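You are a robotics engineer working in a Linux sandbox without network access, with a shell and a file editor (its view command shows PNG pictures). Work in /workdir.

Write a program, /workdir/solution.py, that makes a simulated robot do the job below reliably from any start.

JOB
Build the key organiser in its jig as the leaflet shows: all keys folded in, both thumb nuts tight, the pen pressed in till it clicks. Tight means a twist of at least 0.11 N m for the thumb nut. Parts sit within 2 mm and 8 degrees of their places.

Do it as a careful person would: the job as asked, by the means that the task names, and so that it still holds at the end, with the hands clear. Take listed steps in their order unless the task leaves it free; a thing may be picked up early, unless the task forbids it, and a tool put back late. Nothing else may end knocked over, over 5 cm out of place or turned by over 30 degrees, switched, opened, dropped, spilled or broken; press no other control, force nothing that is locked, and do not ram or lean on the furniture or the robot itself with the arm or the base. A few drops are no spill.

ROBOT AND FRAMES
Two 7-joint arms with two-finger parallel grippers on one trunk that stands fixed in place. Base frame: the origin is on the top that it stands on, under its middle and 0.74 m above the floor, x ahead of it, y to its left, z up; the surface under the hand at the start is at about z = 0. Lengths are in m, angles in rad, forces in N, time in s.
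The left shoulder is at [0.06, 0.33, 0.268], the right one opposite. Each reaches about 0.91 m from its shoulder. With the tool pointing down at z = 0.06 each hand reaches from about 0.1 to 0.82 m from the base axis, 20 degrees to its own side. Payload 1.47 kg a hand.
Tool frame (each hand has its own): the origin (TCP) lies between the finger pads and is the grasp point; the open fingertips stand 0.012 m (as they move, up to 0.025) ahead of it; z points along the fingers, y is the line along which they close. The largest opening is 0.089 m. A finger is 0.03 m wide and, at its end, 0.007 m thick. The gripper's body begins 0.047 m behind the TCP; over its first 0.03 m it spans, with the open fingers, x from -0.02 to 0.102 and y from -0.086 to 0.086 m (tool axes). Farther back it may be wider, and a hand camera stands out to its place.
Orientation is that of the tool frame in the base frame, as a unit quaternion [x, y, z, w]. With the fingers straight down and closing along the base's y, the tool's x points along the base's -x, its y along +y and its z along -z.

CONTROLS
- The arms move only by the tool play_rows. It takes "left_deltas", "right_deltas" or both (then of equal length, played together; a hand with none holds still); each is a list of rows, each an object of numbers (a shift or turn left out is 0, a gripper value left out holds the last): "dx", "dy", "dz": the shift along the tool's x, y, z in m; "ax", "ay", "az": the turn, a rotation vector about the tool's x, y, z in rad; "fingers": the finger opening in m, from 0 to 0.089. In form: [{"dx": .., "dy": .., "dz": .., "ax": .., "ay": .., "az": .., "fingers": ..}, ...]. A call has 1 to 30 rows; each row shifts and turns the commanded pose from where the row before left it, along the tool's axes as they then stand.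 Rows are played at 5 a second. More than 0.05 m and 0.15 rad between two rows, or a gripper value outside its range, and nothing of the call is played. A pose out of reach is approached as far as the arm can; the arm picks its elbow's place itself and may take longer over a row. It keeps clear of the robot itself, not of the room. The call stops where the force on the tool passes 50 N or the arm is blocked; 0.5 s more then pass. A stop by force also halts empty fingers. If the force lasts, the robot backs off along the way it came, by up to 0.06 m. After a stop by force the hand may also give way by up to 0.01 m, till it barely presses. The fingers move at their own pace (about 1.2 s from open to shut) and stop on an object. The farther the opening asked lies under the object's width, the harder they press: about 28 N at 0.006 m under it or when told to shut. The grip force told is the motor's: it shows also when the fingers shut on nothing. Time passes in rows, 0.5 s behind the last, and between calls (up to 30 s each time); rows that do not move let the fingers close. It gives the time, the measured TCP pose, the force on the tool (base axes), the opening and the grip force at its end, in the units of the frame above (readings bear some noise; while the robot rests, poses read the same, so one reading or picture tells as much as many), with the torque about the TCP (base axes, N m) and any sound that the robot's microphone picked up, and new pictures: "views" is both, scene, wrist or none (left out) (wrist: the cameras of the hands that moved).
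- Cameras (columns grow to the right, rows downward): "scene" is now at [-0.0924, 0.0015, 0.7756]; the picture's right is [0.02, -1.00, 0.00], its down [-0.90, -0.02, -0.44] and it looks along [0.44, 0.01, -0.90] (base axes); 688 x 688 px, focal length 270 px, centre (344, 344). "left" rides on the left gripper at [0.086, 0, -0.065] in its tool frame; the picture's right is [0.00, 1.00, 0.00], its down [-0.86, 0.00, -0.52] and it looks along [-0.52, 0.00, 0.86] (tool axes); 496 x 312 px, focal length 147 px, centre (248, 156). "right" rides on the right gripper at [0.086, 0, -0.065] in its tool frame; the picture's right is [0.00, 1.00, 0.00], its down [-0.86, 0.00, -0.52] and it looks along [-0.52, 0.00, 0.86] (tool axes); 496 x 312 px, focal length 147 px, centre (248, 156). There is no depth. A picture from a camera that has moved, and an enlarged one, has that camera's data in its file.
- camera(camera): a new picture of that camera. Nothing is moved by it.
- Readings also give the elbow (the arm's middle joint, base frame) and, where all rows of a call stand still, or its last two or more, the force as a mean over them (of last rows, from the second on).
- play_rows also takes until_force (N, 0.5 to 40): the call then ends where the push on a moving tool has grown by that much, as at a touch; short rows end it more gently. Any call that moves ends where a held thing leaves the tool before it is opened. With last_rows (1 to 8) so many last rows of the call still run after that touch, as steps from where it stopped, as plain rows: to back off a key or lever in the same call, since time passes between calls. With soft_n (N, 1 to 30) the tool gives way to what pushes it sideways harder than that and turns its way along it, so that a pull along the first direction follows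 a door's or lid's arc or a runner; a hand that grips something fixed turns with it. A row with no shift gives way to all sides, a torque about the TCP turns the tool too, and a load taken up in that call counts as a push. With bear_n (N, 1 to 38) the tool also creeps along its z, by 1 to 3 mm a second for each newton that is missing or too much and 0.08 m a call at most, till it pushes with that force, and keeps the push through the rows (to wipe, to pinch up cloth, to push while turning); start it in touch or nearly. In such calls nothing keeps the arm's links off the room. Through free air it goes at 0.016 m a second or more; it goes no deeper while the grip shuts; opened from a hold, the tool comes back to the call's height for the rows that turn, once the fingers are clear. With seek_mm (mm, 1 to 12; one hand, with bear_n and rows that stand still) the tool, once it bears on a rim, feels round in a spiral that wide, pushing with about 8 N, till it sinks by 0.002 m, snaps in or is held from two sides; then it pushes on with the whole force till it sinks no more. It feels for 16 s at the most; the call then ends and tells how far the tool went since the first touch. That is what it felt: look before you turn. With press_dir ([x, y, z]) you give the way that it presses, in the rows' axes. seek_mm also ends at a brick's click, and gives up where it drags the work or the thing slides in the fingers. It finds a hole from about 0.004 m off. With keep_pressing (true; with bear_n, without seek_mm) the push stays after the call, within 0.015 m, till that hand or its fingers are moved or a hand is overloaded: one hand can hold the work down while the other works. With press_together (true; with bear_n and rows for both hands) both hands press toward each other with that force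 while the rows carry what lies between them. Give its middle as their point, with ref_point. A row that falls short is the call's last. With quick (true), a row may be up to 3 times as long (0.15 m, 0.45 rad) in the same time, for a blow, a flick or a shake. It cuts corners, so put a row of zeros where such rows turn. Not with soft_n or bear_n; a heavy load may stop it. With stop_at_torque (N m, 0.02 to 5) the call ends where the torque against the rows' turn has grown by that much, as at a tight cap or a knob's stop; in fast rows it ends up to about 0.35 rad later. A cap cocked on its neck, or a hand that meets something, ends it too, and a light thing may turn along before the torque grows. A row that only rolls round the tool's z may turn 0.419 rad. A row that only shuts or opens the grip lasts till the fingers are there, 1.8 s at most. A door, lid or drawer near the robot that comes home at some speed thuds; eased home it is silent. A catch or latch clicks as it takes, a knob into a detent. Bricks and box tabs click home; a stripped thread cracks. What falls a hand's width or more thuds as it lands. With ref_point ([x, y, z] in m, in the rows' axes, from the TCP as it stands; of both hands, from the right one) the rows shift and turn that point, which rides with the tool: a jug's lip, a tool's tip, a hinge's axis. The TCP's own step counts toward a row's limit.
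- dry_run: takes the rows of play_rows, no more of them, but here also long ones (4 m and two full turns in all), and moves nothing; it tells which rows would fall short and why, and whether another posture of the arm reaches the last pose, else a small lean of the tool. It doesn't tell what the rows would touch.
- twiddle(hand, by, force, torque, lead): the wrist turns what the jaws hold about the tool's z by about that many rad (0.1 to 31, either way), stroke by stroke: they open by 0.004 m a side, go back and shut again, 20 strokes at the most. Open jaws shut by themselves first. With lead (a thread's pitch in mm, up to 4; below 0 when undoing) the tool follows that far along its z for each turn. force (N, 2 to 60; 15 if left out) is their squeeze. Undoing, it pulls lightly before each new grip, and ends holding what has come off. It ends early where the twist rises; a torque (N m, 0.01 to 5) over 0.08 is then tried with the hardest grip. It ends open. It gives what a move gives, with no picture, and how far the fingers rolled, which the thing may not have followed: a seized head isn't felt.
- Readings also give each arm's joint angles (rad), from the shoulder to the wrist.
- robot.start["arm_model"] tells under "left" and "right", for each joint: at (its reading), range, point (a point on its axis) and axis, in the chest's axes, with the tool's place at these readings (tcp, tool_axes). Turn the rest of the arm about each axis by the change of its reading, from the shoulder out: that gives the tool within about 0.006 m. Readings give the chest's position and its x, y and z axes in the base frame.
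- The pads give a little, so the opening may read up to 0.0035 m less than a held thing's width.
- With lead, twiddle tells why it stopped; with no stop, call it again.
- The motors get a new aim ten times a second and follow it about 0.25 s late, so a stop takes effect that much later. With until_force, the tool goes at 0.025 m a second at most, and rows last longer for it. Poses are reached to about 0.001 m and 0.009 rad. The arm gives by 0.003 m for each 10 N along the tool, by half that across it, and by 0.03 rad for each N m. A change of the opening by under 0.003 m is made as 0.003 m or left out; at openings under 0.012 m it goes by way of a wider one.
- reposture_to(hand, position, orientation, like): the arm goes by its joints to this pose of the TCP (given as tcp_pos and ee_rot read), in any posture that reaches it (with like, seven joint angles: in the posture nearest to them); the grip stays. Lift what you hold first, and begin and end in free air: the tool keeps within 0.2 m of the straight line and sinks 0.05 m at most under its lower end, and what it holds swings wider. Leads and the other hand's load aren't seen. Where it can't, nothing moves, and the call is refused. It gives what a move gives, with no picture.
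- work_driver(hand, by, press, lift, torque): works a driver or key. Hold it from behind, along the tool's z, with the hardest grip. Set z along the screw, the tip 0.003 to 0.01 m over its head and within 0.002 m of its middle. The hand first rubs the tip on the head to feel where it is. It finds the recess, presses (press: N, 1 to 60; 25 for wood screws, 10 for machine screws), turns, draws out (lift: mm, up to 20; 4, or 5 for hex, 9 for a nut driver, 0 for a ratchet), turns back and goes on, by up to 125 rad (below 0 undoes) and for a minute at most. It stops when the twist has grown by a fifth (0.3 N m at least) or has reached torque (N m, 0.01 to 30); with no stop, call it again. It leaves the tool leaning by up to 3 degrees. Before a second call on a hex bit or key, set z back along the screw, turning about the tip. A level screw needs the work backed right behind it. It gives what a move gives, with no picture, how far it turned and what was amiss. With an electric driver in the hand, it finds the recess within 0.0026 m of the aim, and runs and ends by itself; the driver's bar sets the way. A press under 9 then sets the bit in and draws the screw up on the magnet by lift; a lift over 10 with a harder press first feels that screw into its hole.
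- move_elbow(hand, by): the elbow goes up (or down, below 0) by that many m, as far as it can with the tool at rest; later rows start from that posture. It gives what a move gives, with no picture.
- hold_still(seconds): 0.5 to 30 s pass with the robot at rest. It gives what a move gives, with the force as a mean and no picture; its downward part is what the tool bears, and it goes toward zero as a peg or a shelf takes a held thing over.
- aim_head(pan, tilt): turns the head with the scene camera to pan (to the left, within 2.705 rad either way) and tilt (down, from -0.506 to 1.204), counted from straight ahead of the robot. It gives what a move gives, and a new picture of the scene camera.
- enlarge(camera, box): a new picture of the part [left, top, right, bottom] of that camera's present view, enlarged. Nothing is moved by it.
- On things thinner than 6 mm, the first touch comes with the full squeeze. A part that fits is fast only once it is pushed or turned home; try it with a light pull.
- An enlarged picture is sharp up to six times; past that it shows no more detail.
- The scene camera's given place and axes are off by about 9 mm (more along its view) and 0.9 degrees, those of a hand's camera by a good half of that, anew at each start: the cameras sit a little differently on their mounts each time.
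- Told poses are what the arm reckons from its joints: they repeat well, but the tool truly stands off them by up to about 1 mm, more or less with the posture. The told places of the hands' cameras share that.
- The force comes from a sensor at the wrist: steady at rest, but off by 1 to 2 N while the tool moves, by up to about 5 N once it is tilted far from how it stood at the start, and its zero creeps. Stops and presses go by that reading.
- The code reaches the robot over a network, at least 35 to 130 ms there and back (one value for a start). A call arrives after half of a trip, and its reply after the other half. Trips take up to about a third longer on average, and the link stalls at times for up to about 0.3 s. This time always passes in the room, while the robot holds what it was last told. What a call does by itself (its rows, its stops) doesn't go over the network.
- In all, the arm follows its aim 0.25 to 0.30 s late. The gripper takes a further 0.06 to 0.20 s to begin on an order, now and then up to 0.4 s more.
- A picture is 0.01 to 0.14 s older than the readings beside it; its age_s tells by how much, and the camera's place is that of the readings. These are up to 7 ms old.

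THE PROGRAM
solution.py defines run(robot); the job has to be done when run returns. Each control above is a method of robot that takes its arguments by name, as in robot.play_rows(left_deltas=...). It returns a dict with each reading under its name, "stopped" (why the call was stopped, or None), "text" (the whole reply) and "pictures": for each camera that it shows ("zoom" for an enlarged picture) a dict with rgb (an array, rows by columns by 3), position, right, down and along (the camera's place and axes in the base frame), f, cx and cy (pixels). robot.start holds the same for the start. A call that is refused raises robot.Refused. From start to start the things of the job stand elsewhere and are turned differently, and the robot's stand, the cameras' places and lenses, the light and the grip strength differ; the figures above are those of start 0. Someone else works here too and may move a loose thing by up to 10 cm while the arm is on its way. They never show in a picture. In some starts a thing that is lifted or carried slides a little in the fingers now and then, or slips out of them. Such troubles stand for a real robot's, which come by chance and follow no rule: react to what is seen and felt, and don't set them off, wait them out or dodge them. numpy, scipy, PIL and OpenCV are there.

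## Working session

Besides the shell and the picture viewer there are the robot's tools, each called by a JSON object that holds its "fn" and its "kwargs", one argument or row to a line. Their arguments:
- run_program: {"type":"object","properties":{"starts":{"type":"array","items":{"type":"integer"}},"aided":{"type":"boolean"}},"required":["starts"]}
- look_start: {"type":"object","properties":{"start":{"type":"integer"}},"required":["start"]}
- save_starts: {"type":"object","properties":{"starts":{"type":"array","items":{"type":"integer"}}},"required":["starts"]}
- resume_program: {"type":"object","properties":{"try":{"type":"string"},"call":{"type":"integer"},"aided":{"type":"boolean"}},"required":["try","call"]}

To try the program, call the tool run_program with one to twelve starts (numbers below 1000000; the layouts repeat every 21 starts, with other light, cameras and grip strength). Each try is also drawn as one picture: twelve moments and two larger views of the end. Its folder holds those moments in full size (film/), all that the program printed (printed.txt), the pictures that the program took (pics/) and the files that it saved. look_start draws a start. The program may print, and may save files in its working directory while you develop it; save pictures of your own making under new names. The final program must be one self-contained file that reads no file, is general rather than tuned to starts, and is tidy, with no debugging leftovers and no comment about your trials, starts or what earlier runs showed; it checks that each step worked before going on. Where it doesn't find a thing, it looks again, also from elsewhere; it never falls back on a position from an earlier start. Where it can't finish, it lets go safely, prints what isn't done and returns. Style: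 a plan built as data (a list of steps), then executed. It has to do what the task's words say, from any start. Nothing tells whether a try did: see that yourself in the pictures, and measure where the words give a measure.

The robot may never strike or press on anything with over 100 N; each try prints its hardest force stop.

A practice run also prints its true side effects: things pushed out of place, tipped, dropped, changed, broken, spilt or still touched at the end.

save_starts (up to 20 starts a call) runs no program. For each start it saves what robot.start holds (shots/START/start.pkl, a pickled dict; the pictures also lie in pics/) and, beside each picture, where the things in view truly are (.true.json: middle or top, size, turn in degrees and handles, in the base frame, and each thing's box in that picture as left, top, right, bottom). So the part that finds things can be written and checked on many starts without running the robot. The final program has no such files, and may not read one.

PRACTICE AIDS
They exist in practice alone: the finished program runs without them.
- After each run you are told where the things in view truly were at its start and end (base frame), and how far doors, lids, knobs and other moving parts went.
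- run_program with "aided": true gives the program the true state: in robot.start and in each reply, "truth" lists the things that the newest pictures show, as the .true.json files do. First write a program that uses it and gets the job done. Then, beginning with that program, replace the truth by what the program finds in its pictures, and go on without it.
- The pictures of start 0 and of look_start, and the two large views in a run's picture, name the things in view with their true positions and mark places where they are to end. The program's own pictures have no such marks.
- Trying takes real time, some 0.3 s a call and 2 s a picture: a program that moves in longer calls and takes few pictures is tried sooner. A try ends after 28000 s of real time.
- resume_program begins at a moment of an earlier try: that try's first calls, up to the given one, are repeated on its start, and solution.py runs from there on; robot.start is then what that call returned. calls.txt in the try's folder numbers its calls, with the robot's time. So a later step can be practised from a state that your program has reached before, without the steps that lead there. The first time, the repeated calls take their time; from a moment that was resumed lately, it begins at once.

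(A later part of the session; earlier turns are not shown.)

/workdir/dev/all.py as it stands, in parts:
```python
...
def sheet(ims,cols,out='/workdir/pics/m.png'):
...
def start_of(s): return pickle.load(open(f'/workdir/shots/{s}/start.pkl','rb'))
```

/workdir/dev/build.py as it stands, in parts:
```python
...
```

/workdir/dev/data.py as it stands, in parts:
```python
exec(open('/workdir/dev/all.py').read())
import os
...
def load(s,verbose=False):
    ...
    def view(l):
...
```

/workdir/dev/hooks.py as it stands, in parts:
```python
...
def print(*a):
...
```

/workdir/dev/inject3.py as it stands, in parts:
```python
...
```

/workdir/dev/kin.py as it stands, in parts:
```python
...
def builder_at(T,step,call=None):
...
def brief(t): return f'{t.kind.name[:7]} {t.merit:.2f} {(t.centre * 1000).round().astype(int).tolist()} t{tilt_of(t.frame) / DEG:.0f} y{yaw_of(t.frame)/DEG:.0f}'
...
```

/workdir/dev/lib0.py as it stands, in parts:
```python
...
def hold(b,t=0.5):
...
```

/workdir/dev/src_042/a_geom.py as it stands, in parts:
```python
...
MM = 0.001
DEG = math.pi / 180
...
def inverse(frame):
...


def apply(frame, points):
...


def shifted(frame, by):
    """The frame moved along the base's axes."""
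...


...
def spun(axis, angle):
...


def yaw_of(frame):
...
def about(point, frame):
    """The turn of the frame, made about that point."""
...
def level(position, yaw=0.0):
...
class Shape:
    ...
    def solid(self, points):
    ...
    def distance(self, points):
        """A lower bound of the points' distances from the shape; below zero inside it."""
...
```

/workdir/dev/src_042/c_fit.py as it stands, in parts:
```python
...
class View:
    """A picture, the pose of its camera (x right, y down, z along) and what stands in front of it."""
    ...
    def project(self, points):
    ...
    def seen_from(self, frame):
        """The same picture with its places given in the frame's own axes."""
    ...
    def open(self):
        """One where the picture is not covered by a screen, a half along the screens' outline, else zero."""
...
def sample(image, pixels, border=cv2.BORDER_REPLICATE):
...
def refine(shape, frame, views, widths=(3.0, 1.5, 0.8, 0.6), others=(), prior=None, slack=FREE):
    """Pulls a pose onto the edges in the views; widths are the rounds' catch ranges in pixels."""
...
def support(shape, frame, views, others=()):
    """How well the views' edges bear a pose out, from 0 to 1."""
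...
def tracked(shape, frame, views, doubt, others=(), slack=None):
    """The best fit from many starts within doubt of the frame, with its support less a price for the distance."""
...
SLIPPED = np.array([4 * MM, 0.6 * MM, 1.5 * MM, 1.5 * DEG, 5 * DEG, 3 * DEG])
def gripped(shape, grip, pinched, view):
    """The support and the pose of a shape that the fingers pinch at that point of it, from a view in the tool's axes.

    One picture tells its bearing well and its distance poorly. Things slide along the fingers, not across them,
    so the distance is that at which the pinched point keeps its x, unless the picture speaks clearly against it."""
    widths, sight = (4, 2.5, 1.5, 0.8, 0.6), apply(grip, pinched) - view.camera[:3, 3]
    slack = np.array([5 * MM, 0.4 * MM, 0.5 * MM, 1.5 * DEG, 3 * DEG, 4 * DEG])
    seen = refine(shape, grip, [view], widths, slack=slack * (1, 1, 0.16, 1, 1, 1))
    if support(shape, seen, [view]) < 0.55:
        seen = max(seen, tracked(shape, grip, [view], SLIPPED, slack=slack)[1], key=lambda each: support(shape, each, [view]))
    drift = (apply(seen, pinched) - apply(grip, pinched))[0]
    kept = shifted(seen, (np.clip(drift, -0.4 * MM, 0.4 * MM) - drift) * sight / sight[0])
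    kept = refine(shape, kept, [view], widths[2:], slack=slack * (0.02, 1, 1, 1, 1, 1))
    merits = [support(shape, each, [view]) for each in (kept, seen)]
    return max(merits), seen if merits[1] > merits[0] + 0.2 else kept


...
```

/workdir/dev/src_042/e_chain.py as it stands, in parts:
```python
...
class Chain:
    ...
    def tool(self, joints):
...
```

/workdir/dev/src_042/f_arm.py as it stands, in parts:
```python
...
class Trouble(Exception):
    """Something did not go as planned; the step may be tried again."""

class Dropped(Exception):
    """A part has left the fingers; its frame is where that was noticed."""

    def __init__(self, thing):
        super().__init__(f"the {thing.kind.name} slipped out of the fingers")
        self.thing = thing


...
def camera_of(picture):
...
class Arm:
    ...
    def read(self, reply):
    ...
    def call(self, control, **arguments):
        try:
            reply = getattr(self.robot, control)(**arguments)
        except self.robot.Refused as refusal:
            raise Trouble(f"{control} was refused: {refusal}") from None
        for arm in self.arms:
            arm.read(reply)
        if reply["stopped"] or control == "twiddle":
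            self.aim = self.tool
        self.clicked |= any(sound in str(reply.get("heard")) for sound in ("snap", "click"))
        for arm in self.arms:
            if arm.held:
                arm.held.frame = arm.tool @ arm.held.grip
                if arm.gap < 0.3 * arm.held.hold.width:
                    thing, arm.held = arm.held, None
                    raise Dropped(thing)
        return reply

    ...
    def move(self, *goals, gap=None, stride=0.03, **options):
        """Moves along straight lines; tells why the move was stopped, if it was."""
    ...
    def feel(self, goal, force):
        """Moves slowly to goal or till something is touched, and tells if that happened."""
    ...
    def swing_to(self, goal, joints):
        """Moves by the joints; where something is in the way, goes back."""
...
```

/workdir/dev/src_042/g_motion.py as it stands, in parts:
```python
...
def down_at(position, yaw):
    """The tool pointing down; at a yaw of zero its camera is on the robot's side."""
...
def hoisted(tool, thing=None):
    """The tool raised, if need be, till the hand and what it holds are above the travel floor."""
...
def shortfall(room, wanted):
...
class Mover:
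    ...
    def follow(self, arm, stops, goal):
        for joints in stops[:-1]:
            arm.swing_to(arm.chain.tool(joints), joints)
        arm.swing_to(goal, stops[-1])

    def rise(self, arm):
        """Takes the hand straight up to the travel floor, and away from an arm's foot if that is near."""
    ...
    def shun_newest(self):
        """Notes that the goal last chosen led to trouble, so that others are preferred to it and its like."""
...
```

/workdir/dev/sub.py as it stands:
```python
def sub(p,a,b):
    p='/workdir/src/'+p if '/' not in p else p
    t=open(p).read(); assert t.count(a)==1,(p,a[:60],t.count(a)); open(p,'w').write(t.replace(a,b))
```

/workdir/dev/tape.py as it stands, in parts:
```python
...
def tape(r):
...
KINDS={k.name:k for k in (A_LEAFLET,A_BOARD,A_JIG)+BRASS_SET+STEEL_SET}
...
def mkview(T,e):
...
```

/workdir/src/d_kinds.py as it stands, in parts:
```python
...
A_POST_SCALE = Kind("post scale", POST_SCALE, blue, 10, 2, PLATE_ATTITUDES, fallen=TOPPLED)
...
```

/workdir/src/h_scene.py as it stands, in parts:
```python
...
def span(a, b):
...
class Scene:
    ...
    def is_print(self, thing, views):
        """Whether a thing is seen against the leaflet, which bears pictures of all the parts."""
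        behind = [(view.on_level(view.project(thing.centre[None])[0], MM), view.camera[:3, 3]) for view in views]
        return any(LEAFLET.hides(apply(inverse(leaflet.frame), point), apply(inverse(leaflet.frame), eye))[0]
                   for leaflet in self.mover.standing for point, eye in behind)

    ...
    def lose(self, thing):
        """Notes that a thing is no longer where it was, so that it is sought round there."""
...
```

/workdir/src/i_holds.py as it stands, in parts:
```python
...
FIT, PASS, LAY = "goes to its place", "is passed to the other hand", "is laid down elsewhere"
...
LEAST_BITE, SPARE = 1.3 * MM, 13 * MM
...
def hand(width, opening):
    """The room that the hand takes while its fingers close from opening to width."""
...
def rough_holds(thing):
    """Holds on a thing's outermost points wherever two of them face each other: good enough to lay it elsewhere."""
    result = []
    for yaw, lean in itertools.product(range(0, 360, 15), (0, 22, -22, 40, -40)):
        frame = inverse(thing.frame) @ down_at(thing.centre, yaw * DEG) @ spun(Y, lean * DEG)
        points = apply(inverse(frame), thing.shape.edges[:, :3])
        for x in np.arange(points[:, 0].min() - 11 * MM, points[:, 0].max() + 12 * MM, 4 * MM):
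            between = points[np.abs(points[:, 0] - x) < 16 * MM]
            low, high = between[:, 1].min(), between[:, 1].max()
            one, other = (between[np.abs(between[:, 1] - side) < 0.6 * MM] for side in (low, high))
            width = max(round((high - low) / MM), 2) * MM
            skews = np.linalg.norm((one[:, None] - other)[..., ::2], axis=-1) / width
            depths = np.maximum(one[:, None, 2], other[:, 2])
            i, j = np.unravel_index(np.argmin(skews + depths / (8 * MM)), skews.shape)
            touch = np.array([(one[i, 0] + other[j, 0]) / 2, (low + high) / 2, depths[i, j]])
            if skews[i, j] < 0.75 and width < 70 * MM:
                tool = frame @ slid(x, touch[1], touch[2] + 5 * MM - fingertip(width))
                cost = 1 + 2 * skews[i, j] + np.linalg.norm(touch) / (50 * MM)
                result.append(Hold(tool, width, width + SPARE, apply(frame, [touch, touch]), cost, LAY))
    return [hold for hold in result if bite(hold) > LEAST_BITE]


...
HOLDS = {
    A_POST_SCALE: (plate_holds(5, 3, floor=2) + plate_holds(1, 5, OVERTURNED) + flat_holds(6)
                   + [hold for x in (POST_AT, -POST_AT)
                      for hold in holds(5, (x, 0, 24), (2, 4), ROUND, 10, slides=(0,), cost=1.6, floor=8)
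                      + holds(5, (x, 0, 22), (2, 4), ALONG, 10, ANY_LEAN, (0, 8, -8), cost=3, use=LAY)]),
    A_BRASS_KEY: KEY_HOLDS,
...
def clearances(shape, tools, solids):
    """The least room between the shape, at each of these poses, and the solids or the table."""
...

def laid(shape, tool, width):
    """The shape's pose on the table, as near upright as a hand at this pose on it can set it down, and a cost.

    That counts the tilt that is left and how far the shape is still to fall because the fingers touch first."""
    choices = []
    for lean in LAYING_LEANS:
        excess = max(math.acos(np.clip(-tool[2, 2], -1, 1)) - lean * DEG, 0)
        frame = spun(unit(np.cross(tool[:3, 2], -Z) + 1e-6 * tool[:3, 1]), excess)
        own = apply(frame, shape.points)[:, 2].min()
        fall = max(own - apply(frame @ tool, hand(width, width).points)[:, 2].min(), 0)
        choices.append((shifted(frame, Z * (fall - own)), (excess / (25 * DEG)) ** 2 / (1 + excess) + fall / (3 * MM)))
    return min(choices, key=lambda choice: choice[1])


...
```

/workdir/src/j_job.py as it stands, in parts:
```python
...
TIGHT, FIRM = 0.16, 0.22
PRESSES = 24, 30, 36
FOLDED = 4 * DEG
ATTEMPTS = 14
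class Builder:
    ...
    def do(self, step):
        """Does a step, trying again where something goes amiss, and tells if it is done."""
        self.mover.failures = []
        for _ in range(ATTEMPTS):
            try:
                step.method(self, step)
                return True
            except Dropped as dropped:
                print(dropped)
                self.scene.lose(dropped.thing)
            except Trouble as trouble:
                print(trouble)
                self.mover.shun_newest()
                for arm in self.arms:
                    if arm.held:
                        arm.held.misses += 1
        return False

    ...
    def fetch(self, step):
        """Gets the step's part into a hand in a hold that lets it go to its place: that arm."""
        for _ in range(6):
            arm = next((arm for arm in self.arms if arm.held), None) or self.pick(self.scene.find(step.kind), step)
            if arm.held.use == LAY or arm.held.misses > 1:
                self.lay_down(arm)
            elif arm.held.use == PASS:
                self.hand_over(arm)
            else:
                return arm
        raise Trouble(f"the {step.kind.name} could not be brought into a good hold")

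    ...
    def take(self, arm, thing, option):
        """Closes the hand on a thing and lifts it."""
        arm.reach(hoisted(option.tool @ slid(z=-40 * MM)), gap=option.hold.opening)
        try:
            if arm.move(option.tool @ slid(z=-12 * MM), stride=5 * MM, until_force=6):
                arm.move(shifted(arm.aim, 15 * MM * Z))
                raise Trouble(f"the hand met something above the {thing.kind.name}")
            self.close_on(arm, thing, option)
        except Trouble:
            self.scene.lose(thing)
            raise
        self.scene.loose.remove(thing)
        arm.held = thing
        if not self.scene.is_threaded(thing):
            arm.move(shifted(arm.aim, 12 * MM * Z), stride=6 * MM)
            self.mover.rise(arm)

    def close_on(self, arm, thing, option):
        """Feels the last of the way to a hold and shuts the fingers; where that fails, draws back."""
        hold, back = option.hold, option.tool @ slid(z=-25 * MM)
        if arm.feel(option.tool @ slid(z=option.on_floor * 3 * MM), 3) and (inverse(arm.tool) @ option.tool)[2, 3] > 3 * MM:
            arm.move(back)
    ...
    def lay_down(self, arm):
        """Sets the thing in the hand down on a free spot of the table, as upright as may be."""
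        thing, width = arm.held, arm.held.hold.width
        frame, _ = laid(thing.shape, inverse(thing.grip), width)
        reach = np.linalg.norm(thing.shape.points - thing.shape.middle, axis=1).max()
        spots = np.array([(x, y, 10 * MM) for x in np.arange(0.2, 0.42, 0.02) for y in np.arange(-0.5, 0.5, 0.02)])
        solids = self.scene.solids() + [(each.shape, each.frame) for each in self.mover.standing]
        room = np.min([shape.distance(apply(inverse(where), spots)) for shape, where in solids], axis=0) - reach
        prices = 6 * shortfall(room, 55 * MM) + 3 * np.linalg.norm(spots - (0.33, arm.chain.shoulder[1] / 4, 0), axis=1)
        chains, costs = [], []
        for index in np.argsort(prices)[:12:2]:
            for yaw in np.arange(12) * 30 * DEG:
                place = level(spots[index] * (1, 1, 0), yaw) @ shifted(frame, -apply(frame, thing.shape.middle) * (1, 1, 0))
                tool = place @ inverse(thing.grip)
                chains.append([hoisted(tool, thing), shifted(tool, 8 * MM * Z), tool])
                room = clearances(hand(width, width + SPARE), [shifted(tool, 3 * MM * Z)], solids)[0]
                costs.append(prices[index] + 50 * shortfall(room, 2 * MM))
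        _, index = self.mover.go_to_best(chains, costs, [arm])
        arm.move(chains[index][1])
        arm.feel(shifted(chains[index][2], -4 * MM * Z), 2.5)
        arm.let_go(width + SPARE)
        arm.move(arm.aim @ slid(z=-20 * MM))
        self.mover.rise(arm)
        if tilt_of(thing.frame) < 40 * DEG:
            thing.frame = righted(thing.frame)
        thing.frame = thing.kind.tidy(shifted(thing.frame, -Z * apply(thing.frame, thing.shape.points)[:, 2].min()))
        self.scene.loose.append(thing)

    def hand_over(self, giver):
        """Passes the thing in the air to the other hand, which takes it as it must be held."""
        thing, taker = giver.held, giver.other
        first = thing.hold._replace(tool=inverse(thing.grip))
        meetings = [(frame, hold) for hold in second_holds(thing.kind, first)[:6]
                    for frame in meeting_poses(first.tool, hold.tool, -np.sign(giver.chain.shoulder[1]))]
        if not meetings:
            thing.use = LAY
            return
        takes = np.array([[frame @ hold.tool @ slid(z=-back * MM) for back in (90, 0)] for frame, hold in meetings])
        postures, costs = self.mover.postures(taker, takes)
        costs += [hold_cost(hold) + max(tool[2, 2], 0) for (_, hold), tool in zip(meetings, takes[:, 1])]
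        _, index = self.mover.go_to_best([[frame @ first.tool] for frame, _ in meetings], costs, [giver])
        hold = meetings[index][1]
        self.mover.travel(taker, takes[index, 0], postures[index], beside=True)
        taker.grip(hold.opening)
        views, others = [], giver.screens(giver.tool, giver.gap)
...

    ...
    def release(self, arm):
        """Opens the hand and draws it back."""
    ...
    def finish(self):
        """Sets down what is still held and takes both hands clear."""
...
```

```bash
cd /workdir; grep -l "fit cost.* w5 " runs/0[34]*/log.txt | while read f; do echo "== $f"; grep -A9 "fit cost.* w5 " $f | grep -E "over|held|lowered|caught|seated|slipped" | cut -c1-150 | head -8; done 2>/dev/null | head -70
```

```text
== runs/030_start27/log.txt
 #35 over right fit cost 2.2 w5 lean11  [1.27 0.92 0.01 1.03 0.17 1.3  1.78]
 #57 held [-0.71  0.08 -0.19  0.21 -0.28  0.25] 0.51 gap 4.4 err [0.45 0.42 0.19] t1 y136.0
 #59 lowered to 5.0 of 4.6 F [ 0.1 -0.2  0.6] off [-0.21 -0.22] t=94.7 err [ 0.59 -0.01  0.62] t0 y137.0
the post scale caught on the pocket's rim
 #68 held [-0.02  0.03  0.01  0.15 -0.26  0.07] 0.58 gap 4.4 err [0.65 0.11 0.74] t0 y137.0
 #70 lowered to 0.5 of 4.6 F [ 0.3 -0.4  0.7] off [0.18 0.24] t=103.2 err [ 0.97 -0.02  1.02] t0 y137.0
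== runs/030_start29/log.txt
 #42 over left fit cost 1.7 w5 lean29  [-0.57 -0.39 -0.    2.83  0.56  0.99 -1.83]
 #66 held [-0.49 -0.    0.01  0.02  0.66  0.38] 0.65 gap 4.3 err [-0.86  0.1  -0.76] t0 y-8.0
 #68 lowered to 0.2 of 4.6 F [-0.7 -0.1  0.5] off [-0.08  0.29] t=106.4 err [-0.53  0.08  0.01] t0 y-9.0
 #75 seated True err [-0.02  0.48 -0.08] t0 y-9.0
== runs/030_start31/log.txt
 #35 over left fit cost 1.6 w5 lean22  [ 0.6  -0.26  0.    2.67 -0.07  1.1   0.96]
 #64 held [ 0.05 -0.05  0.29 -0.35 -0.19  0.22] 0.64 gap 4.3 err [-0.15  0.98 -0.17] t0 y-162.0
 #66 lowered to -0.4 of 4.6 F [-0.1  0.1 -0.2] off [ 0.46 -0.76] t=89.8 err [-0.62 -0.12 -0.27] t0 y-162.0
 #75 seated True err [-0.69  0.11  0.41] t0 y-162.0
== runs/039_start2/log.txt
 #35 over right fit cost 2.2 w5 lean16  [ 1.34  0.87  0.01  1.21 -0.14  0.81  1.85]
 #65 held [ 0.58 -1.11 -0.06  1.1   0.89 -0.13] 0.56 gap 4.3 err [0.75 0.31 0.67] t0 y125.0
 #67 lowered to 2.7 of 4.6 F [ 0.1 -0.2 -1.2] off [-0.02 -1.17] t=96.7 err [0.84 0.77 0.46] t1 y126.0
 #74 seated True err [-0.24 -0.11  0.15] t0 y126.0
== runs/041_start2/log.txt
 #35 over right fit cost 2.2 w5 lean16  [ 1.33  0.87  0.01  1.21 -0.14  0.81  1.86]
 #65 held [ 0.37 -0.83 -0.03  1.01  0.55  0.18] 0.56 gap 4.3 err [0.41 1.08 0.69] t0 y125.0
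 #67 lowered to 1.6 of 4.6 F [-0.5 -0.9  0.5] off [ 0.51 -0.76] t=96.5 err [0.27 1.1  0.4 ] t1 y125.0
 #74 seated True err [-0.61  0.21  0.22] t0 y125.0
== runs/044_start62/log.txt
 #201 over left fit cost 3.7 w5 lean52 floor [-0.05  0.56 -0.    1.71 -0.15  1.76  2.31]
 #211 over left pass cost 4.4 w5 lean8  [-0.16 -0.03 -0.13  2.52 -0.22  0.6   2.46]
 #221 over left pass cost 4.4 w5 lean3 floor [-0.17 -0.17  0.01  2.65 -0.06  0.71  2.48]
 #231 over left pass cost 4.4 w5 lean3 floor [-0.26  0.03 -0.08  2.43 -0.06  0.71  2.31]
 #241 over left pass cost 4.4 w5 lean3 floor [-0.17 -0.17  0.    2.65 -0.05  0.71  2.48]
== runs/046_start11/log.txt
 #69 over right fit cost 2.1 w5 lean4  [ 1.31  0.77 -0.    1.31 -0.07  1.09  1.96]
 #91 held [-2.84 -0.12  0.74  0.85  1.52  4.4 ] 0.50 gap 4.3 err [-2.23  1.9   1.17] t0 y49.0
 #93 lowered to 6.5 of 4.6 F [0.  0.1 0.2] off [0.82 0.03] t=149.5 err [-3.14  1.55  1.38] t2 y53.0
the post scale caught on the pocket's rim
 #104 held [-1.5  -0.04  1.01  3.3  -0.12  3.19] 0.57 gap 4.3 err [-1.41  1.61  1.61] t3 y53.0
 #106 lowered to 6.3 of 4.6 F [-0.1  0.   0.3] off [-0.03  0.18] t=158.8 err [-1.82  1.79  1.68] t2 y57.0
== runs/046_start13/log.txt
 #66 over left fit cost 2.1 w5 lean43  [ 0.95 -0.07  0.04  2.54 -0.4   1.35  1.21]
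 #88 held [ 0.25 -0.15  1.38  1.29  1.57 -0.04] 0.37 gap 4.3 err [-0.9   4.    1.03] t1 y12.0
 #90 lowered to 4.7 of 4.6 F [ 0.5  0.7 -0.2] off [0.41 0.07] t=133.2 err [-0.44  3.49  0.75] t1 y12.0
the post scale caught on the pocket's rim
 #98 held [ 0.   -0.14 -0.54 -0.92 -0.7   0.35] 0.38 gap 4.3 err [ 2.01 -9.12  1.59] t1 y-162.0
 #100 lowered to 5.6 of 4.6 F [0.4 0.7 1. ] off [ 0.53 -0.8 ] t=144.6 err [  2.39 -11.67   0.25] t1 y-159.0
== runs/046_start20/log.txt
 #62 over left fit cost 1.4 w5 lean0  [ 0.01 -0.31 -0.02  2.8  -0.01  0.65 -1.37]
 #93 held [-0.09  0.98  0.82  0.66  0.4  -0.04] 0.62 gap 4.4 err [ 0.72  0.79 -0.95] t0 y-79.0
 #95 lowered to 3.4 of 4.6 F [0.6 1.  0. ] off [ 0.07 -0.08] t=147.5 err [ 1.14  0.96 -1.25] t1 y-79.0
 #102 seated True err [ 0.16 -0.3   0.58] t0 y-79.0
== runs/046_start8/log.txt
 #34 over left fit cost 1.7 w5 lean30  [-0.56 -0.4  -0.02  2.83  0.56  1.   -0.26]
the post scale slipped out of the fingers
 #64 over left pass cost 4.1 w26 lean46 floor [ 0.83 -0.14 -0.02  2.64 -0.67  1.26  0.76]
```

```bash
cd /workdir; export OMP_NUM_THREADS=1; python3 - <<'E'
exec(open('/workdir/dev/sub.py').read())
sub('c_fit.py','''    so the distance is that at which the pinched point keeps its x, unless the picture speaks clearly against it."""
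    widths, sight = (4, 2.5, 1.5, 0.8, 0.6), apply(grip, pinched) - view.camera[:3, 3]
    slack = np.array([5 * MM, 0.4 * MM, 0.5 * MM, 1.5 * DEG, 3 * DEG, 4 * DEG])
    seen = refine(shape, grip, [view], widths, slack=slack * (1, 1, 0.16, 1, 1, 1))
    if support(shape, seen, [view]) < 0.55:
        seen = max(seen, tracked(shape, grip, [view], SLIPPED, slack=slack)[1], key=lambda each: support(shape, each, [view]))
''','''    so the distance is that at which the pinched point keeps its x, unless the picture speaks clearly against it.
    What fits poorly may have slipped, or swivelled about that point."""
    widths, sight = (4, 2.5, 1.5, 0.8, 0.6), apply(grip, pinched) - view.camera[:3, 3]
    slack = np.array([5 * MM, 0.4 * MM, 0.5 * MM, 1.5 * DEG, 3 * DEG, 4 * DEG])
    seen = refine(shape, grip, [view], widths, slack=slack * (1, 1, 0.16, 1, 1, 1))
    if support(shape, seen, [view]) < 0.55:
        fits = [seen, tracked(shape, grip, [view], SLIPPED, slack=slack)[1]]
        fits += [refine(shape, grip @ about(pinched, spun(Z, angle * DEG)), [view], widths, slack=slack)
                 for angle in range(-90, 91, 4)]
        seen = fits[np.argmax([support(shape, fit, [view]) - 0.1 * (index > 1) for index, fit in enumerate(fits)])]
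''')
E
cat > /tmp/ta2.py <<'E'
exec(open('/workdir/dev/kin.py').read())
import time
for run,calls in (('046_start13',(88,98)),('046_start11',(91,104)),('046_start20',(93,)),('041_start2',(65,))):
    T=tape(run)
    for e in T['views']:
        if e['call'] in calls and e['held']:
            v=mkview(T,e); vt=v.seen_from(v.tool); shape=KINDS[e['held']].shape; grip=e['grip']
            posts=[np.array([x,0,24])*MM for x in (47,-47)]
            pinched=min(posts,key=lambda p:np.linalg.norm(apply(grip,p)))
            t=time.time()
            tr=[x for x in T['log'][e['call']-1][2].get('truth',[]) if 'post' in x['name']]
            m,g=gripped(shape,grip,pinched,vt); print(run,e['call'],round(m,2),yaw_of(v.tool@g)/DEG,apply(v.tool@g,shape.middle)/MM,[(np.array(x['centre'])/MM,x['yaw']) for x in tr],round(time.time()-t,1))
E
python3 /tmp/ta2.py
```

```text
046_start13 88 0.67 12.990066062360688 [266.785 140.453  82.346] [(array([267., 141.,  81.]), 12.0)] 2.4
046_start13 98 0.64 -162.2386506642894 [313.944  89.187  82.501] [(array([314.,  89.,  82.]), -162.0)] 1.9
046_start11 91 0.51 -127.05478277704931 [290.768  87.903  83.168] [(array([293.,  86.,  82.]), 49.0)] 2.1
046_start11 104 0.57 -127.19676321817172 [290.591  89.609  83.612] [(array([292.,  88.,  82.]), 53.0)] 2.3
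046_start20 93 0.63 -78.82875940758959 [ 243.718 -125.207   82.051] [(array([ 243., -126.,   83.]), -79.0)] 1.8
041_start2 65 0.56 125.08514520927835 [233.411 144.075  82.691] [(array([233., 143.,  82.]), 125.0)] 0.1
```

```bash
cd /workdir; export OMP_NUM_THREADS=1; cat > /tmp/tb.py <<'E'
exec(open('/workdir/dev/kin.py').read())
T=tape('046_start13')
b,k=builder_at(T,0,102)
e=[e for e in T['views'] if e['call']==98][0]
arm=b.arms[0]; print(arm.name, b.mover.sides)
th=[t for t in b.scene.loose if t.kind is A_POST_SCALE][0]; b.scene.loose.remove(th)
th.grip=e['grip']; th.hold=[h for h in HOLDS[A_POST_SCALE] if h.width<0.006][0]; arm.held=th; th.frame=arm.tool@th.grip; k.width=0.0043
thing=th; width=th.hold.width
frame,c=laid(thing.shape, inverse(thing.grip), width); print(frame,c)
reach = np.linalg.norm(thing.shape.points - thing.shape.middle, axis=1).max()
spots = np.array([(x, y, 10 * MM) for x in np.arange(0.2, 0.42, 0.02) for y in np.arange(-0.5, 0.5, 0.02)])
solids = b.scene.solids() + [(each.shape, each.frame) for each in b.mover.standing]
room = np.min([shape.distance(apply(inverse(where), spots)) for shape, where in solids], axis=0) - reach
prices = 6 * shortfall(room, 55 * MM) + 3 * np.linalg.norm(spots - (0.33, arm.chain.shoulder[1] / 4, 0), axis=1)
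for i in np.argsort(prices)[:40:2]: print(spots[i],round(room[i]/MM),round(prices[i],2))
E
python3 /tmp/tb.py
```

```text
left [np.float64(-0.5650525344552975), np.float64(0.6717980454094967)]
[[ 1. -0.  0.  0.]
 [ 0.  1. -0.  0.]
 [ 0.  0.  1.  0.]
 [ 0.  0.  0.  1.]] 0.0
[ 0.32 -0.44  0.01] 68 1.57
[ 0.36 -0.44  0.01] 66 1.57
[ 0.38 -0.44  0.01] 65 1.58
[ 0.26 -0.44  0.01] 57 1.58
[ 0.32 -0.46  0.01] 85 1.63
[ 0.3  -0.46  0.01] 70 1.63
[ 0.38 -0.46  0.01] 85 1.63
[ 0.26 -0.46  0.01] 71 1.64
[ 0.24 -0.46  0.01] 79 1.65
[ 0.34 -0.48  0.01] 107 1.69
[ 0.3  -0.48  0.01] 84 1.69
[ 0.38 -0.48  0.01] 105 1.69
[ 0.4  -0.48  0.01] 104 1.7
[ 0.24 -0.48  0.01] 91 1.71
[ 0.2  -0.48  0.01] 61 1.73
[ 0.34 -0.5   0.01] 127 1.75
[ 0.3  -0.5   0.01] 98 1.75
[ 0.38 -0.5   0.01] 125 1.75
[ 0.26 -0.5   0.01] 100 1.76
[ 0.22 -0.5   0.01] 89 1.78
```

```bash
cd /workdir; export OMP_NUM_THREADS=1; cat > /tmp/tc.py <<'E'
import pickle,glob,numpy as np
out=[]
for d in sorted(glob.glob('/workdir/runs/0[34]?_start*/tape.pkl')):
    run=d.split('/')[-2]
    if run<'036': continue
    L=pickle.load(open(d,'rb'))['log']
    for i,(nm,a,r) in enumerate(L):
        if nm!='play_rows' or isinstance(r,str): continue
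        h='left' if 'left_deltas' in a else 'right'; rows=a[h+'_deltas']
        s=np.linalg.norm(np.sum([[x.get(c,0) for c in('dx','dy','dz')] for x in rows],0))
        if abs(s-0.012)<1e-6 and len(rows) in(2,3) and L[i-1][0]=='play_rows' and any(x.get('fingers')==0 for x in L[i-1][1].get(h+'_deltas',[])):
            F=lambda k:np.array(L[k][2][h+'_ft_force'])
            nxt=F(i+1) if L[i+1][0]=='play_rows' and not isinstance(L[i+1][2],str) else F(i)*np.nan
            out.append((run,i+1,F(i)-F(i-3),nxt-F(i-3),r[h+'_finger_gap']))
print(len(out)); z=np.array([o[2][2] for o in out]); print(np.percentile(z,[0,1,5,50,95,99,100]))
for o in sorted(out,key=lambda o:o[2][2])[:12]: print(o[0],o[1],o[2].round(1),o[3].round(1),o[4])
for o in sorted(out,key=lambda o:-np.linalg.norm(o[2]))[:12]: print(' ',o[0],o[1],o[2].round(1),o[3].round(1),o[4])
E
python3 /tmp/tc.py
```

```text
248
[-2.4   -1.153 -0.9   -0.3    0.1    0.453  0.6  ]
046_start1 156 [-0.1  0.  -2.4] [0.3 0.  0. ] 0.0396
041_start16 411 [ 0.2 -0.2 -1.5] [ 0.   0.1 -1.4] 0.0259
046_start4 48 [-0.4 -0.3 -1.2] [-0.5 -0.4 -1.1] 0.026
039_start2 50 [ 0.1 -0.4 -1.1] [ 0.2 -0.2 -1.4] 0.0043
041_start7 416 [-0.1  0.  -1.1] [-0.3 -0.4 -1.2] 0.0259
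046_start20 80 [ 0.3  0.  -1.1] [ 0.3  0.  -1.2] 0.0044
039_start0 85 [ 0.1 -0.2 -1. ] [ 0.  -0.1 -0.8] 0.026
041_start14 203 [ 0.  -0.2 -1. ] [-0.2 -0.3 -0.8] 0.026
046_start1 49 [ 0.1  0.1 -1. ] [ 0.  0. -1.] 0.026
046_start20 390 [-0.7 -0.3 -1. ] [ 0.1 -0.4 -0.8] 0.026
039_start0 59 [ 0.   0.1 -0.9] [ 0.  0. -1.] 0.026
039_start53 48 [ 0.  -0.2 -0.9] [-0.1 -0.1 -0.8] 0.0259
  046_start1 156 [-0.1  0.  -2.4] [0.3 0.  0. ] 0.0396
  041_start16 411 [ 0.2 -0.2 -1.5] [ 0.   0.1 -1.4] 0.0259
  046_start4 48 [-0.4 -0.3 -1.2] [-0.5 -0.4 -1.1] 0.026
  046_start20 390 [-0.7 -0.3 -1. ] [ 0.1 -0.4 -0.8] 0.026
  039_start2 50 [ 0.1 -0.4 -1.1] [ 0.2 -0.2 -1.4] 0.0043
  046_start20 80 [ 0.3  0.  -1.1] [ 0.3  0.  -1.2] 0.0044
  041_start7 416 [-0.1  0.  -1.1] [-0.3 -0.4 -1.2] 0.0259
  046_start11 904 [-0.6  0.4 -0.8] [ 0.  -0.2 -0.1] 0.0192
  041_start2 460 [ 0.5  0.2 -0.9] [ 0.3  0.3 -1.1] 0.0259
  046_start4 77 [ 0.2 -0.5 -0.9] [ 0.4 -0.3 -1. ] 0.026
  039_start0 85 [ 0.1 -0.2 -1. ] [ 0.  -0.1 -0.8] 0.026
  041_start14 203 [ 0.  -0.2 -1. ] [-0.2 -0.3 -0.8] 0.026
```

```bash
cd /workdir; export OMP_NUM_THREADS=1; python3 - <<'E'
exec(open('/workdir/dev/sub.py').read())
# (b)
sub('j_job.py','''        reach = np.linalg.norm(thing.shape.points - thing.shape.middle, axis=1).max()
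        spots = np.array([(x, y, 10 * MM) for x in np.arange(0.2, 0.42, 0.02) for y in np.arange(-0.5, 0.5, 0.02)])
        solids = self.scene.solids() + [(each.shape, each.frame) for each in self.mover.standing]
        room = np.min([shape.distance(apply(inverse(where), spots)) for shape, where in solids], axis=0) - reach
        prices = 6 * shortfall(room, 55 * MM) + 3 * np.linalg.norm(spots - (0.33, arm.chain.shoulder[1] / 4, 0), axis=1)
        chains, costs = [], []
        for index in np.argsort(prices)[:12:2]:
            for yaw in np.arange(12) * 30 * DEG:
                place = level(spots[index] * (1, 1, 0), yaw) @ shifted(frame, -apply(frame, thing.shape.middle) * (1, 1, 0))
                tool = place @ inverse(thing.grip)
                chains.append([hoisted(tool, thing), shifted(tool, 8 * MM * Z), tool])
                room = clearances(hand(width, width + SPARE), [shifted(tool, 3 * MM * Z)], solids)[0]
                costs.append(prices[index] + 50 * shortfall(room, 2 * MM))
''','''        solids = self.scene.solids() + [(each.shape, each.frame) for each in self.mover.standing]
        chains, costs = [], []
        for spot, price in self.free_spots(arm, solids):
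            for yaw in np.arange(12) * 30 * DEG:
                place = level(spot, yaw) @ shifted(frame, -apply(frame, thing.shape.middle) * (1, 1, 0))
                tool = place @ inverse(thing.grip)
                chains.append([hoisted(tool, thing), shifted(tool, 8 * MM * Z), tool])
                rooms = (clearances(hand(width, width + SPARE), [shifted(tool, 3 * MM * Z)], solids)[0] / (2 * MM),
                         room_round(apply(place, thing.shape.skin) * (1, 1, 0), solids).min() / (25 * MM))
                costs.append(price + shortfall(np.array(rooms), 1) @ (50, 8))
''')
sub('j_job.py','''    def hand_over(self, giver):''','''    def free_spots(self, arm, solids):
        """Some spots of the table, well apart, where the arm might set down what it holds, each with its cost."""
        shape, shoulder = arm.held.shape, arm.chain.shoulder
        spots = np.array([(x, y, 0) for x in np.arange(0.2, 0.42, 0.02) for y in np.arange(-0.5, 0.5, 0.02)
                          if 0.2 < span((x, y), shoulder) < 0.6 and self.mover.sides[0] + 0.13 < y < self.mover.sides[1] - 0.13])
        room = room_round(spots, solids) - np.linalg.norm(shape.points - shape.middle, axis=1).max()
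        prices = 6 * shortfall(room, 55 * MM) + 3 * np.linalg.norm(spots - (0.33, shoulder[1] / 4, 0), axis=1)
        chosen = []
        for index in np.argsort(prices):
            if len(chosen) < 6 and all(span(spots[index], spot) > 35 * MM for spot, _ in chosen):
                chosen.append((spots[index], prices[index]))
        return chosen

    def hand_over(self, giver):''')
sub('i_holds.py','''def laid(shape, tool, width):''','''def room_round(spots, solids):
    """The room between spots of the table and what stands on it."""
    return np.min([solid.distance(apply(inverse(frame), spots + 5 * MM * Z)) for solid, frame in solids], axis=0)


def laid(shape, tool, width):''')
sub('j_job.py','if arm.held.use == LAY or arm.held.misses > 1:','if arm.held.use == LAY or arm.held.misses % 3 == 2:')
# (c)
sub('j_job.py','''            self.close_on(arm, thing, option)
        except Trouble:''','''            unladen = arm.force[2]
            self.close_on(arm, thing, option)
        except Trouble:''')
sub('j_job.py','''            arm.move(shifted(arm.aim, 12 * MM * Z), stride=6 * MM)
            self.mover.rise(arm)
''','''            arm.move(shifted(arm.aim, 12 * MM * Z), stride=6 * MM)
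            if unladen - arm.force[2] > HEAVIEST:
                arm.feel(shifted(arm.aim, -12 * MM * Z), 4)
                self.scene.lose(self.release(arm))
                raise Trouble(f"something came up with the {thing.kind.name}")
            self.mover.rise(arm)
''')
sub('j_job.py','''PRESSES = 24, 30, 36
''','''PRESSES, HEAVIEST = (24, 30, 36), 1.9
''')
# (d)
sub('i_holds.py','down_at(thing.centre, yaw * DEG) @ spun(Y, lean * DEG)','down_at(thing.centre, yaw_of(thing.frame) + yaw * DEG) @ spun(Y, lean * DEG)')
sub('i_holds.py','''                cost = 1 + 2 * skews[i, j] + np.linalg.norm(touch) / (50 * MM)
''','''                on_edge = max(np.abs(side[:, 0] - x).min() for side in (one, other)) > 13 * MM
                cost = 1 + 2 * skews[i, j] + 2 * on_edge + np.linalg.norm(touch) / (50 * MM)
''')
# (e)
sub('f_arm.py','''class Dropped(Exception):''','''class Refusal(Trouble):
    """The robot would not make a move."""


class Dropped(Exception):''')
sub('f_arm.py','raise Trouble(f"{control} was refused','raise Refusal(f"{control} was refused')
sub('g_motion.py','''        for joints in stops[:-1]:
            arm.swing_to(arm.chain.tool(joints), joints)
        arm.swing_to(goal, stops[-1])
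''','''        """Swings through the postures to goal, in thirds where a swing is too wide for the robot."""
        for joints in stops:
            frame = goal if joints is stops[-1] else arm.chain.tool(joints)
            try:
                arm.swing_to(frame, joints)
            except Refusal:
                for between in np.linspace(arm.joints, joints, 4)[1:-1]:
                    arm.swing_to(arm.chain.tool(between), between)
                arm.swing_to(frame, joints)
''')
E
grep -n "spot(" src/j_job.py | head; cat > /tmp/tb.py <<'E'
exec(open('/workdir/dev/kin.py').read())
import time
for run in ['046_start13','046_start11','046_start1','046_start4','046_start8','046_start20']:
  T=tape(run)
  for which in (0,1):
    b,k=builder_at(T,0)
    T13=tape('046_start13')
    e=[e for e in T13['views'] if e['call']==98][0]
    arm=b.arms[which]
    th=[t for t in b.scene.loose if t.kind is A_POST_SCALE][0]; b.scene.loose.remove(th)
    th.grip=e['grip']; th.hold=[h for h in HOLDS[A_POST_SCALE] if h.width<0.006][0]; arm.held=th; th.frame=arm.tool@th.grip; k.width=0.0043
    t=time.time()
    solids = b.scene.solids() + [(each.shape, each.frame) for each in b.mover.standing]
    sp=b.free_spots(arm,solids)
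    try:
        b.lay_down(arm); L=b.scene.loose[-1]; print(run,arm.name,brief(L),'room',round(room_round(apply(L.frame,L.shape.skin)*(1,1,0),solids).min()/MM),[(s[:2].round(2).tolist(),round(p,1)) for s,p in sp[:3]],round(time.time()-t,1))
    except Trouble as x: print(run,arm.name,x)
E
python3 /tmp/tb.py
```

```text
046_start13 left post sc 2.37 [340, -20, 16] t0 y60 room 51 [([0.34, -0.02], np.float64(2.1)), ([0.3, -0.04], np.float64(2.4)), ([0.26, -0.02], np.float64(3.1))] 0.3
046_start13 right post sc 2.37 [240, -420, 16] t0 y-30 room 60 [([0.24, -0.42], np.float64(1.5)), ([0.32, -0.42], np.float64(1.8)), ([0.34, -0.04], np.float64(1.9))] 0.3
046_start11 left post sc 2.45 [300, 480, 16] t0 y30 room 79 [([0.3, 0.48], np.float64(1.4)), ([0.26, 0.48], np.float64(1.4)), ([0.34, 0.48], np.float64(1.4))] 0.2
046_start11 right post sc 2.45 [340, -460, 16] t0 y-30 room 66 [([0.34, -0.46], np.float64(2.1)), ([0.38, -0.46], np.float64(2.3)), ([0.2, -0.06], np.float64(2.9))] 0.2
046_start1 left post sc 2.22 [240, -140, 16] t0 y30 room 71 [([0.24, -0.14], np.float64(0.7)), ([0.2, -0.14], np.float64(0.8)), ([0.22, -0.18], np.float64(0.9))] 0.4
046_start1 right post sc 2.22 [240, -140, 16] t0 y-60 room 72 [([0.24, -0.14], np.float64(0.3)), ([0.2, -0.14], np.float64(0.4)), ([0.22, -0.18], np.float64(0.4))] 0.3
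046_start4 left post sc 2.30 [220, -20, 16] t0 y30 room 58 [([0.22, -0.02], np.float64(1.8)), ([0.26, -0.02], np.float64(3.0)), ([0.34, -0.04], np.float64(3.9))] 0.4
046_start4 right post sc 2.30 [340, -420, 16] t0 y-30 room 84 [([0.34, -0.42], np.float64(1.0)), ([0.3, -0.42], np.float64(1.0)), ([0.38, -0.42], np.float64(1.0))] 0.4
046_start8 left post sc 2.49 [360, 480, 16] t0 y30 room 79 [([0.36, 0.48], np.float64(1.3)), ([0.32, 0.48], np.float64(1.3)), ([0.4, 0.48], np.float64(1.3))] 0.3
046_start8 right post sc 2.49 [240, -440, 16] t0 y-30 room 69 [([0.24, -0.44], np.float64(1.1)), ([0.2, -0.06], np.float64(2.4)), ([0.28, -0.44], np.float64(2.8))] 0.4
046_start20 left post sc 2.39 [340, 440, 16] t0 y30 room 79 [([0.34, 0.44], np.float64(1.1)), ([0.38, 0.44], np.float64(1.1)), ([0.32, 0.04], np.float64(1.1))] 0.4
046_start20 right post sc 2.39 [320, 40, 16] t0 y-60 room 58 [([0.32, 0.04], np.float64(1.3)), ([0.34, 0.0], np.float64(1.8)), ([0.2, 0.06], np.float64(2.3))] 0.4
```

```bash
cd /workdir; export OMP_NUM_THREADS=1; ls shots | head -30 | tr '\n' ' '; cat > /tmp/td.py <<'E'
exec(open('/workdir/dev/all.py').read())
ims=[]
for s in range(21):
    try: st=start_of(s)
    except Exception: continue
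    p=st['pictures']['scene']; v=View(p['rgb'],camera_of(p),p['f'],(p['cx'],p['cy']))
    xs,ys=np.meshgrid(np.arange(0.62,0.0,-0.004),np.arange(0.75,-0.75,-0.004),indexing='ij')
    im=sample(p['rgb'],v.project(np.dstack([xs,ys,0*xs]))[0],cv2.BORDER_CONSTANT).copy()
    cv2.rectangle(im,(int((0.75-0.56)/0.004),int((0.62-0.47)/0.004)),(int((0.75+0.56)/0.004),int((0.62-0.13)/0.004)),(255,0,0),1)
    cv2.putText(im,str(s),(3,14),0,0.5,(255,255,0))
    ims.append(im)
sheet(ims,4)
E
python3 /tmp/td.py
```

```text
0 1 10 11 12 13 14 15 16 17 18 19 2 3 4 5 6 62 7 8 9 
```

View /workdir/pics/m.png

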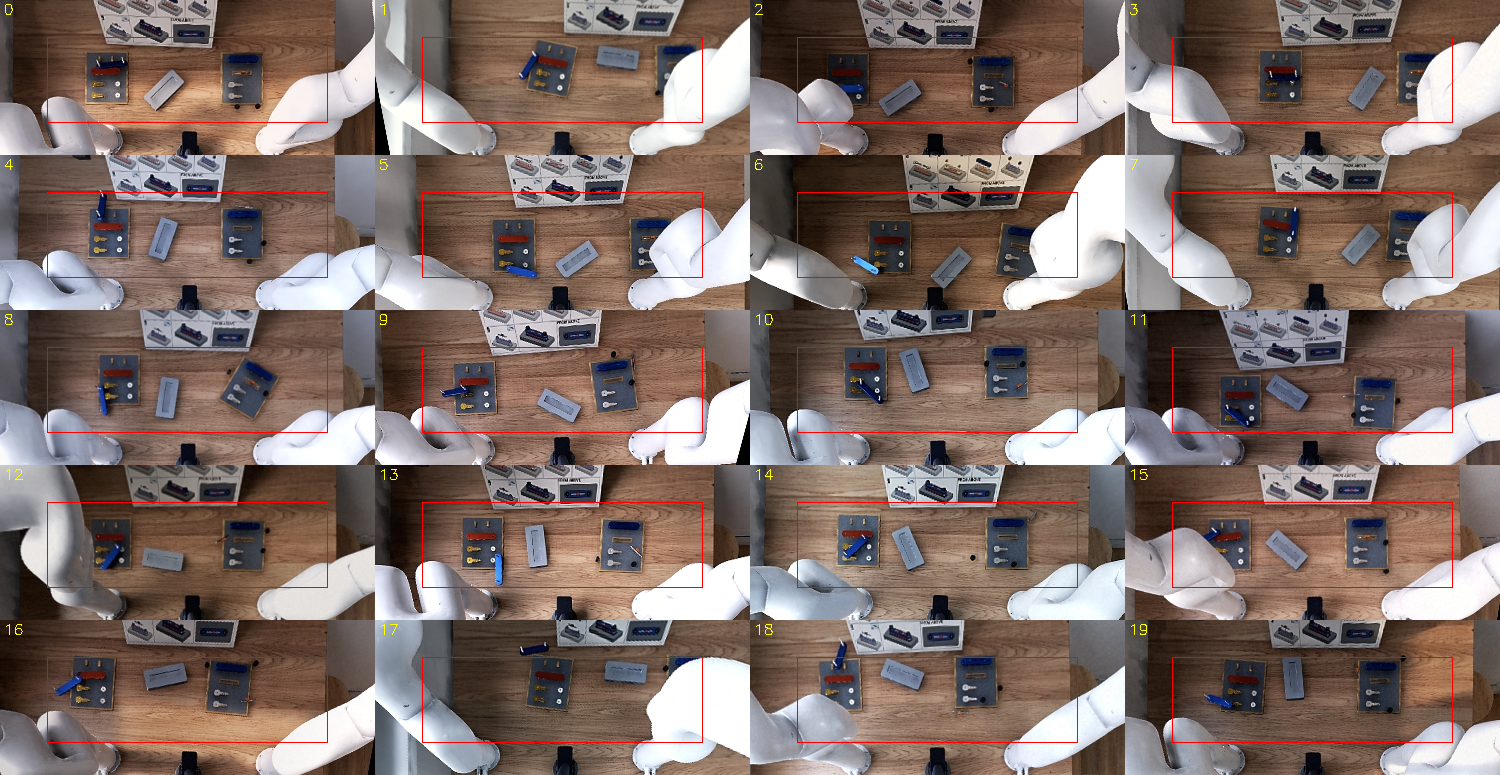

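```bash
cd /workdir; export OMP_NUM_THREADS=1; python3 - <<'E'
exec(open('/workdir/dev/sub.py').read())
sub('j_job.py','''        for spot, price in self.free_spots(arm, solids):
            for yaw in np.arange(12) * 30 * DEG:
                place = level(spot, yaw)''','''        for site, price in self.free_spots(arm, solids):
            for yaw in np.arange(12) * 30 * DEG:
                place = level(site, yaw)''')
sub('j_job.py','all(span(spots[index], spot) > 35 * MM for spot, _ in chosen)','all(span(spots[index], site) > 35 * MM for site, _ in chosen)')
sub('j_job.py','''            except Trouble as trouble:
                print(trouble)
                self.mover.shun_newest()''','''            except (Trouble, ValueError) as trouble:
                print(trouble)
                self.mover.shun_newest()''')
sub('j_job.py','''    except Trouble as trouble:
        print(trouble)
    builder.finish()''','''    except (Trouble, ValueError) as trouble:
        print(trouble)
    builder.finish()''')
E
python3 dev/build.py dev/hooks.py dev/inject3.py
```

```text
2599 lines
```

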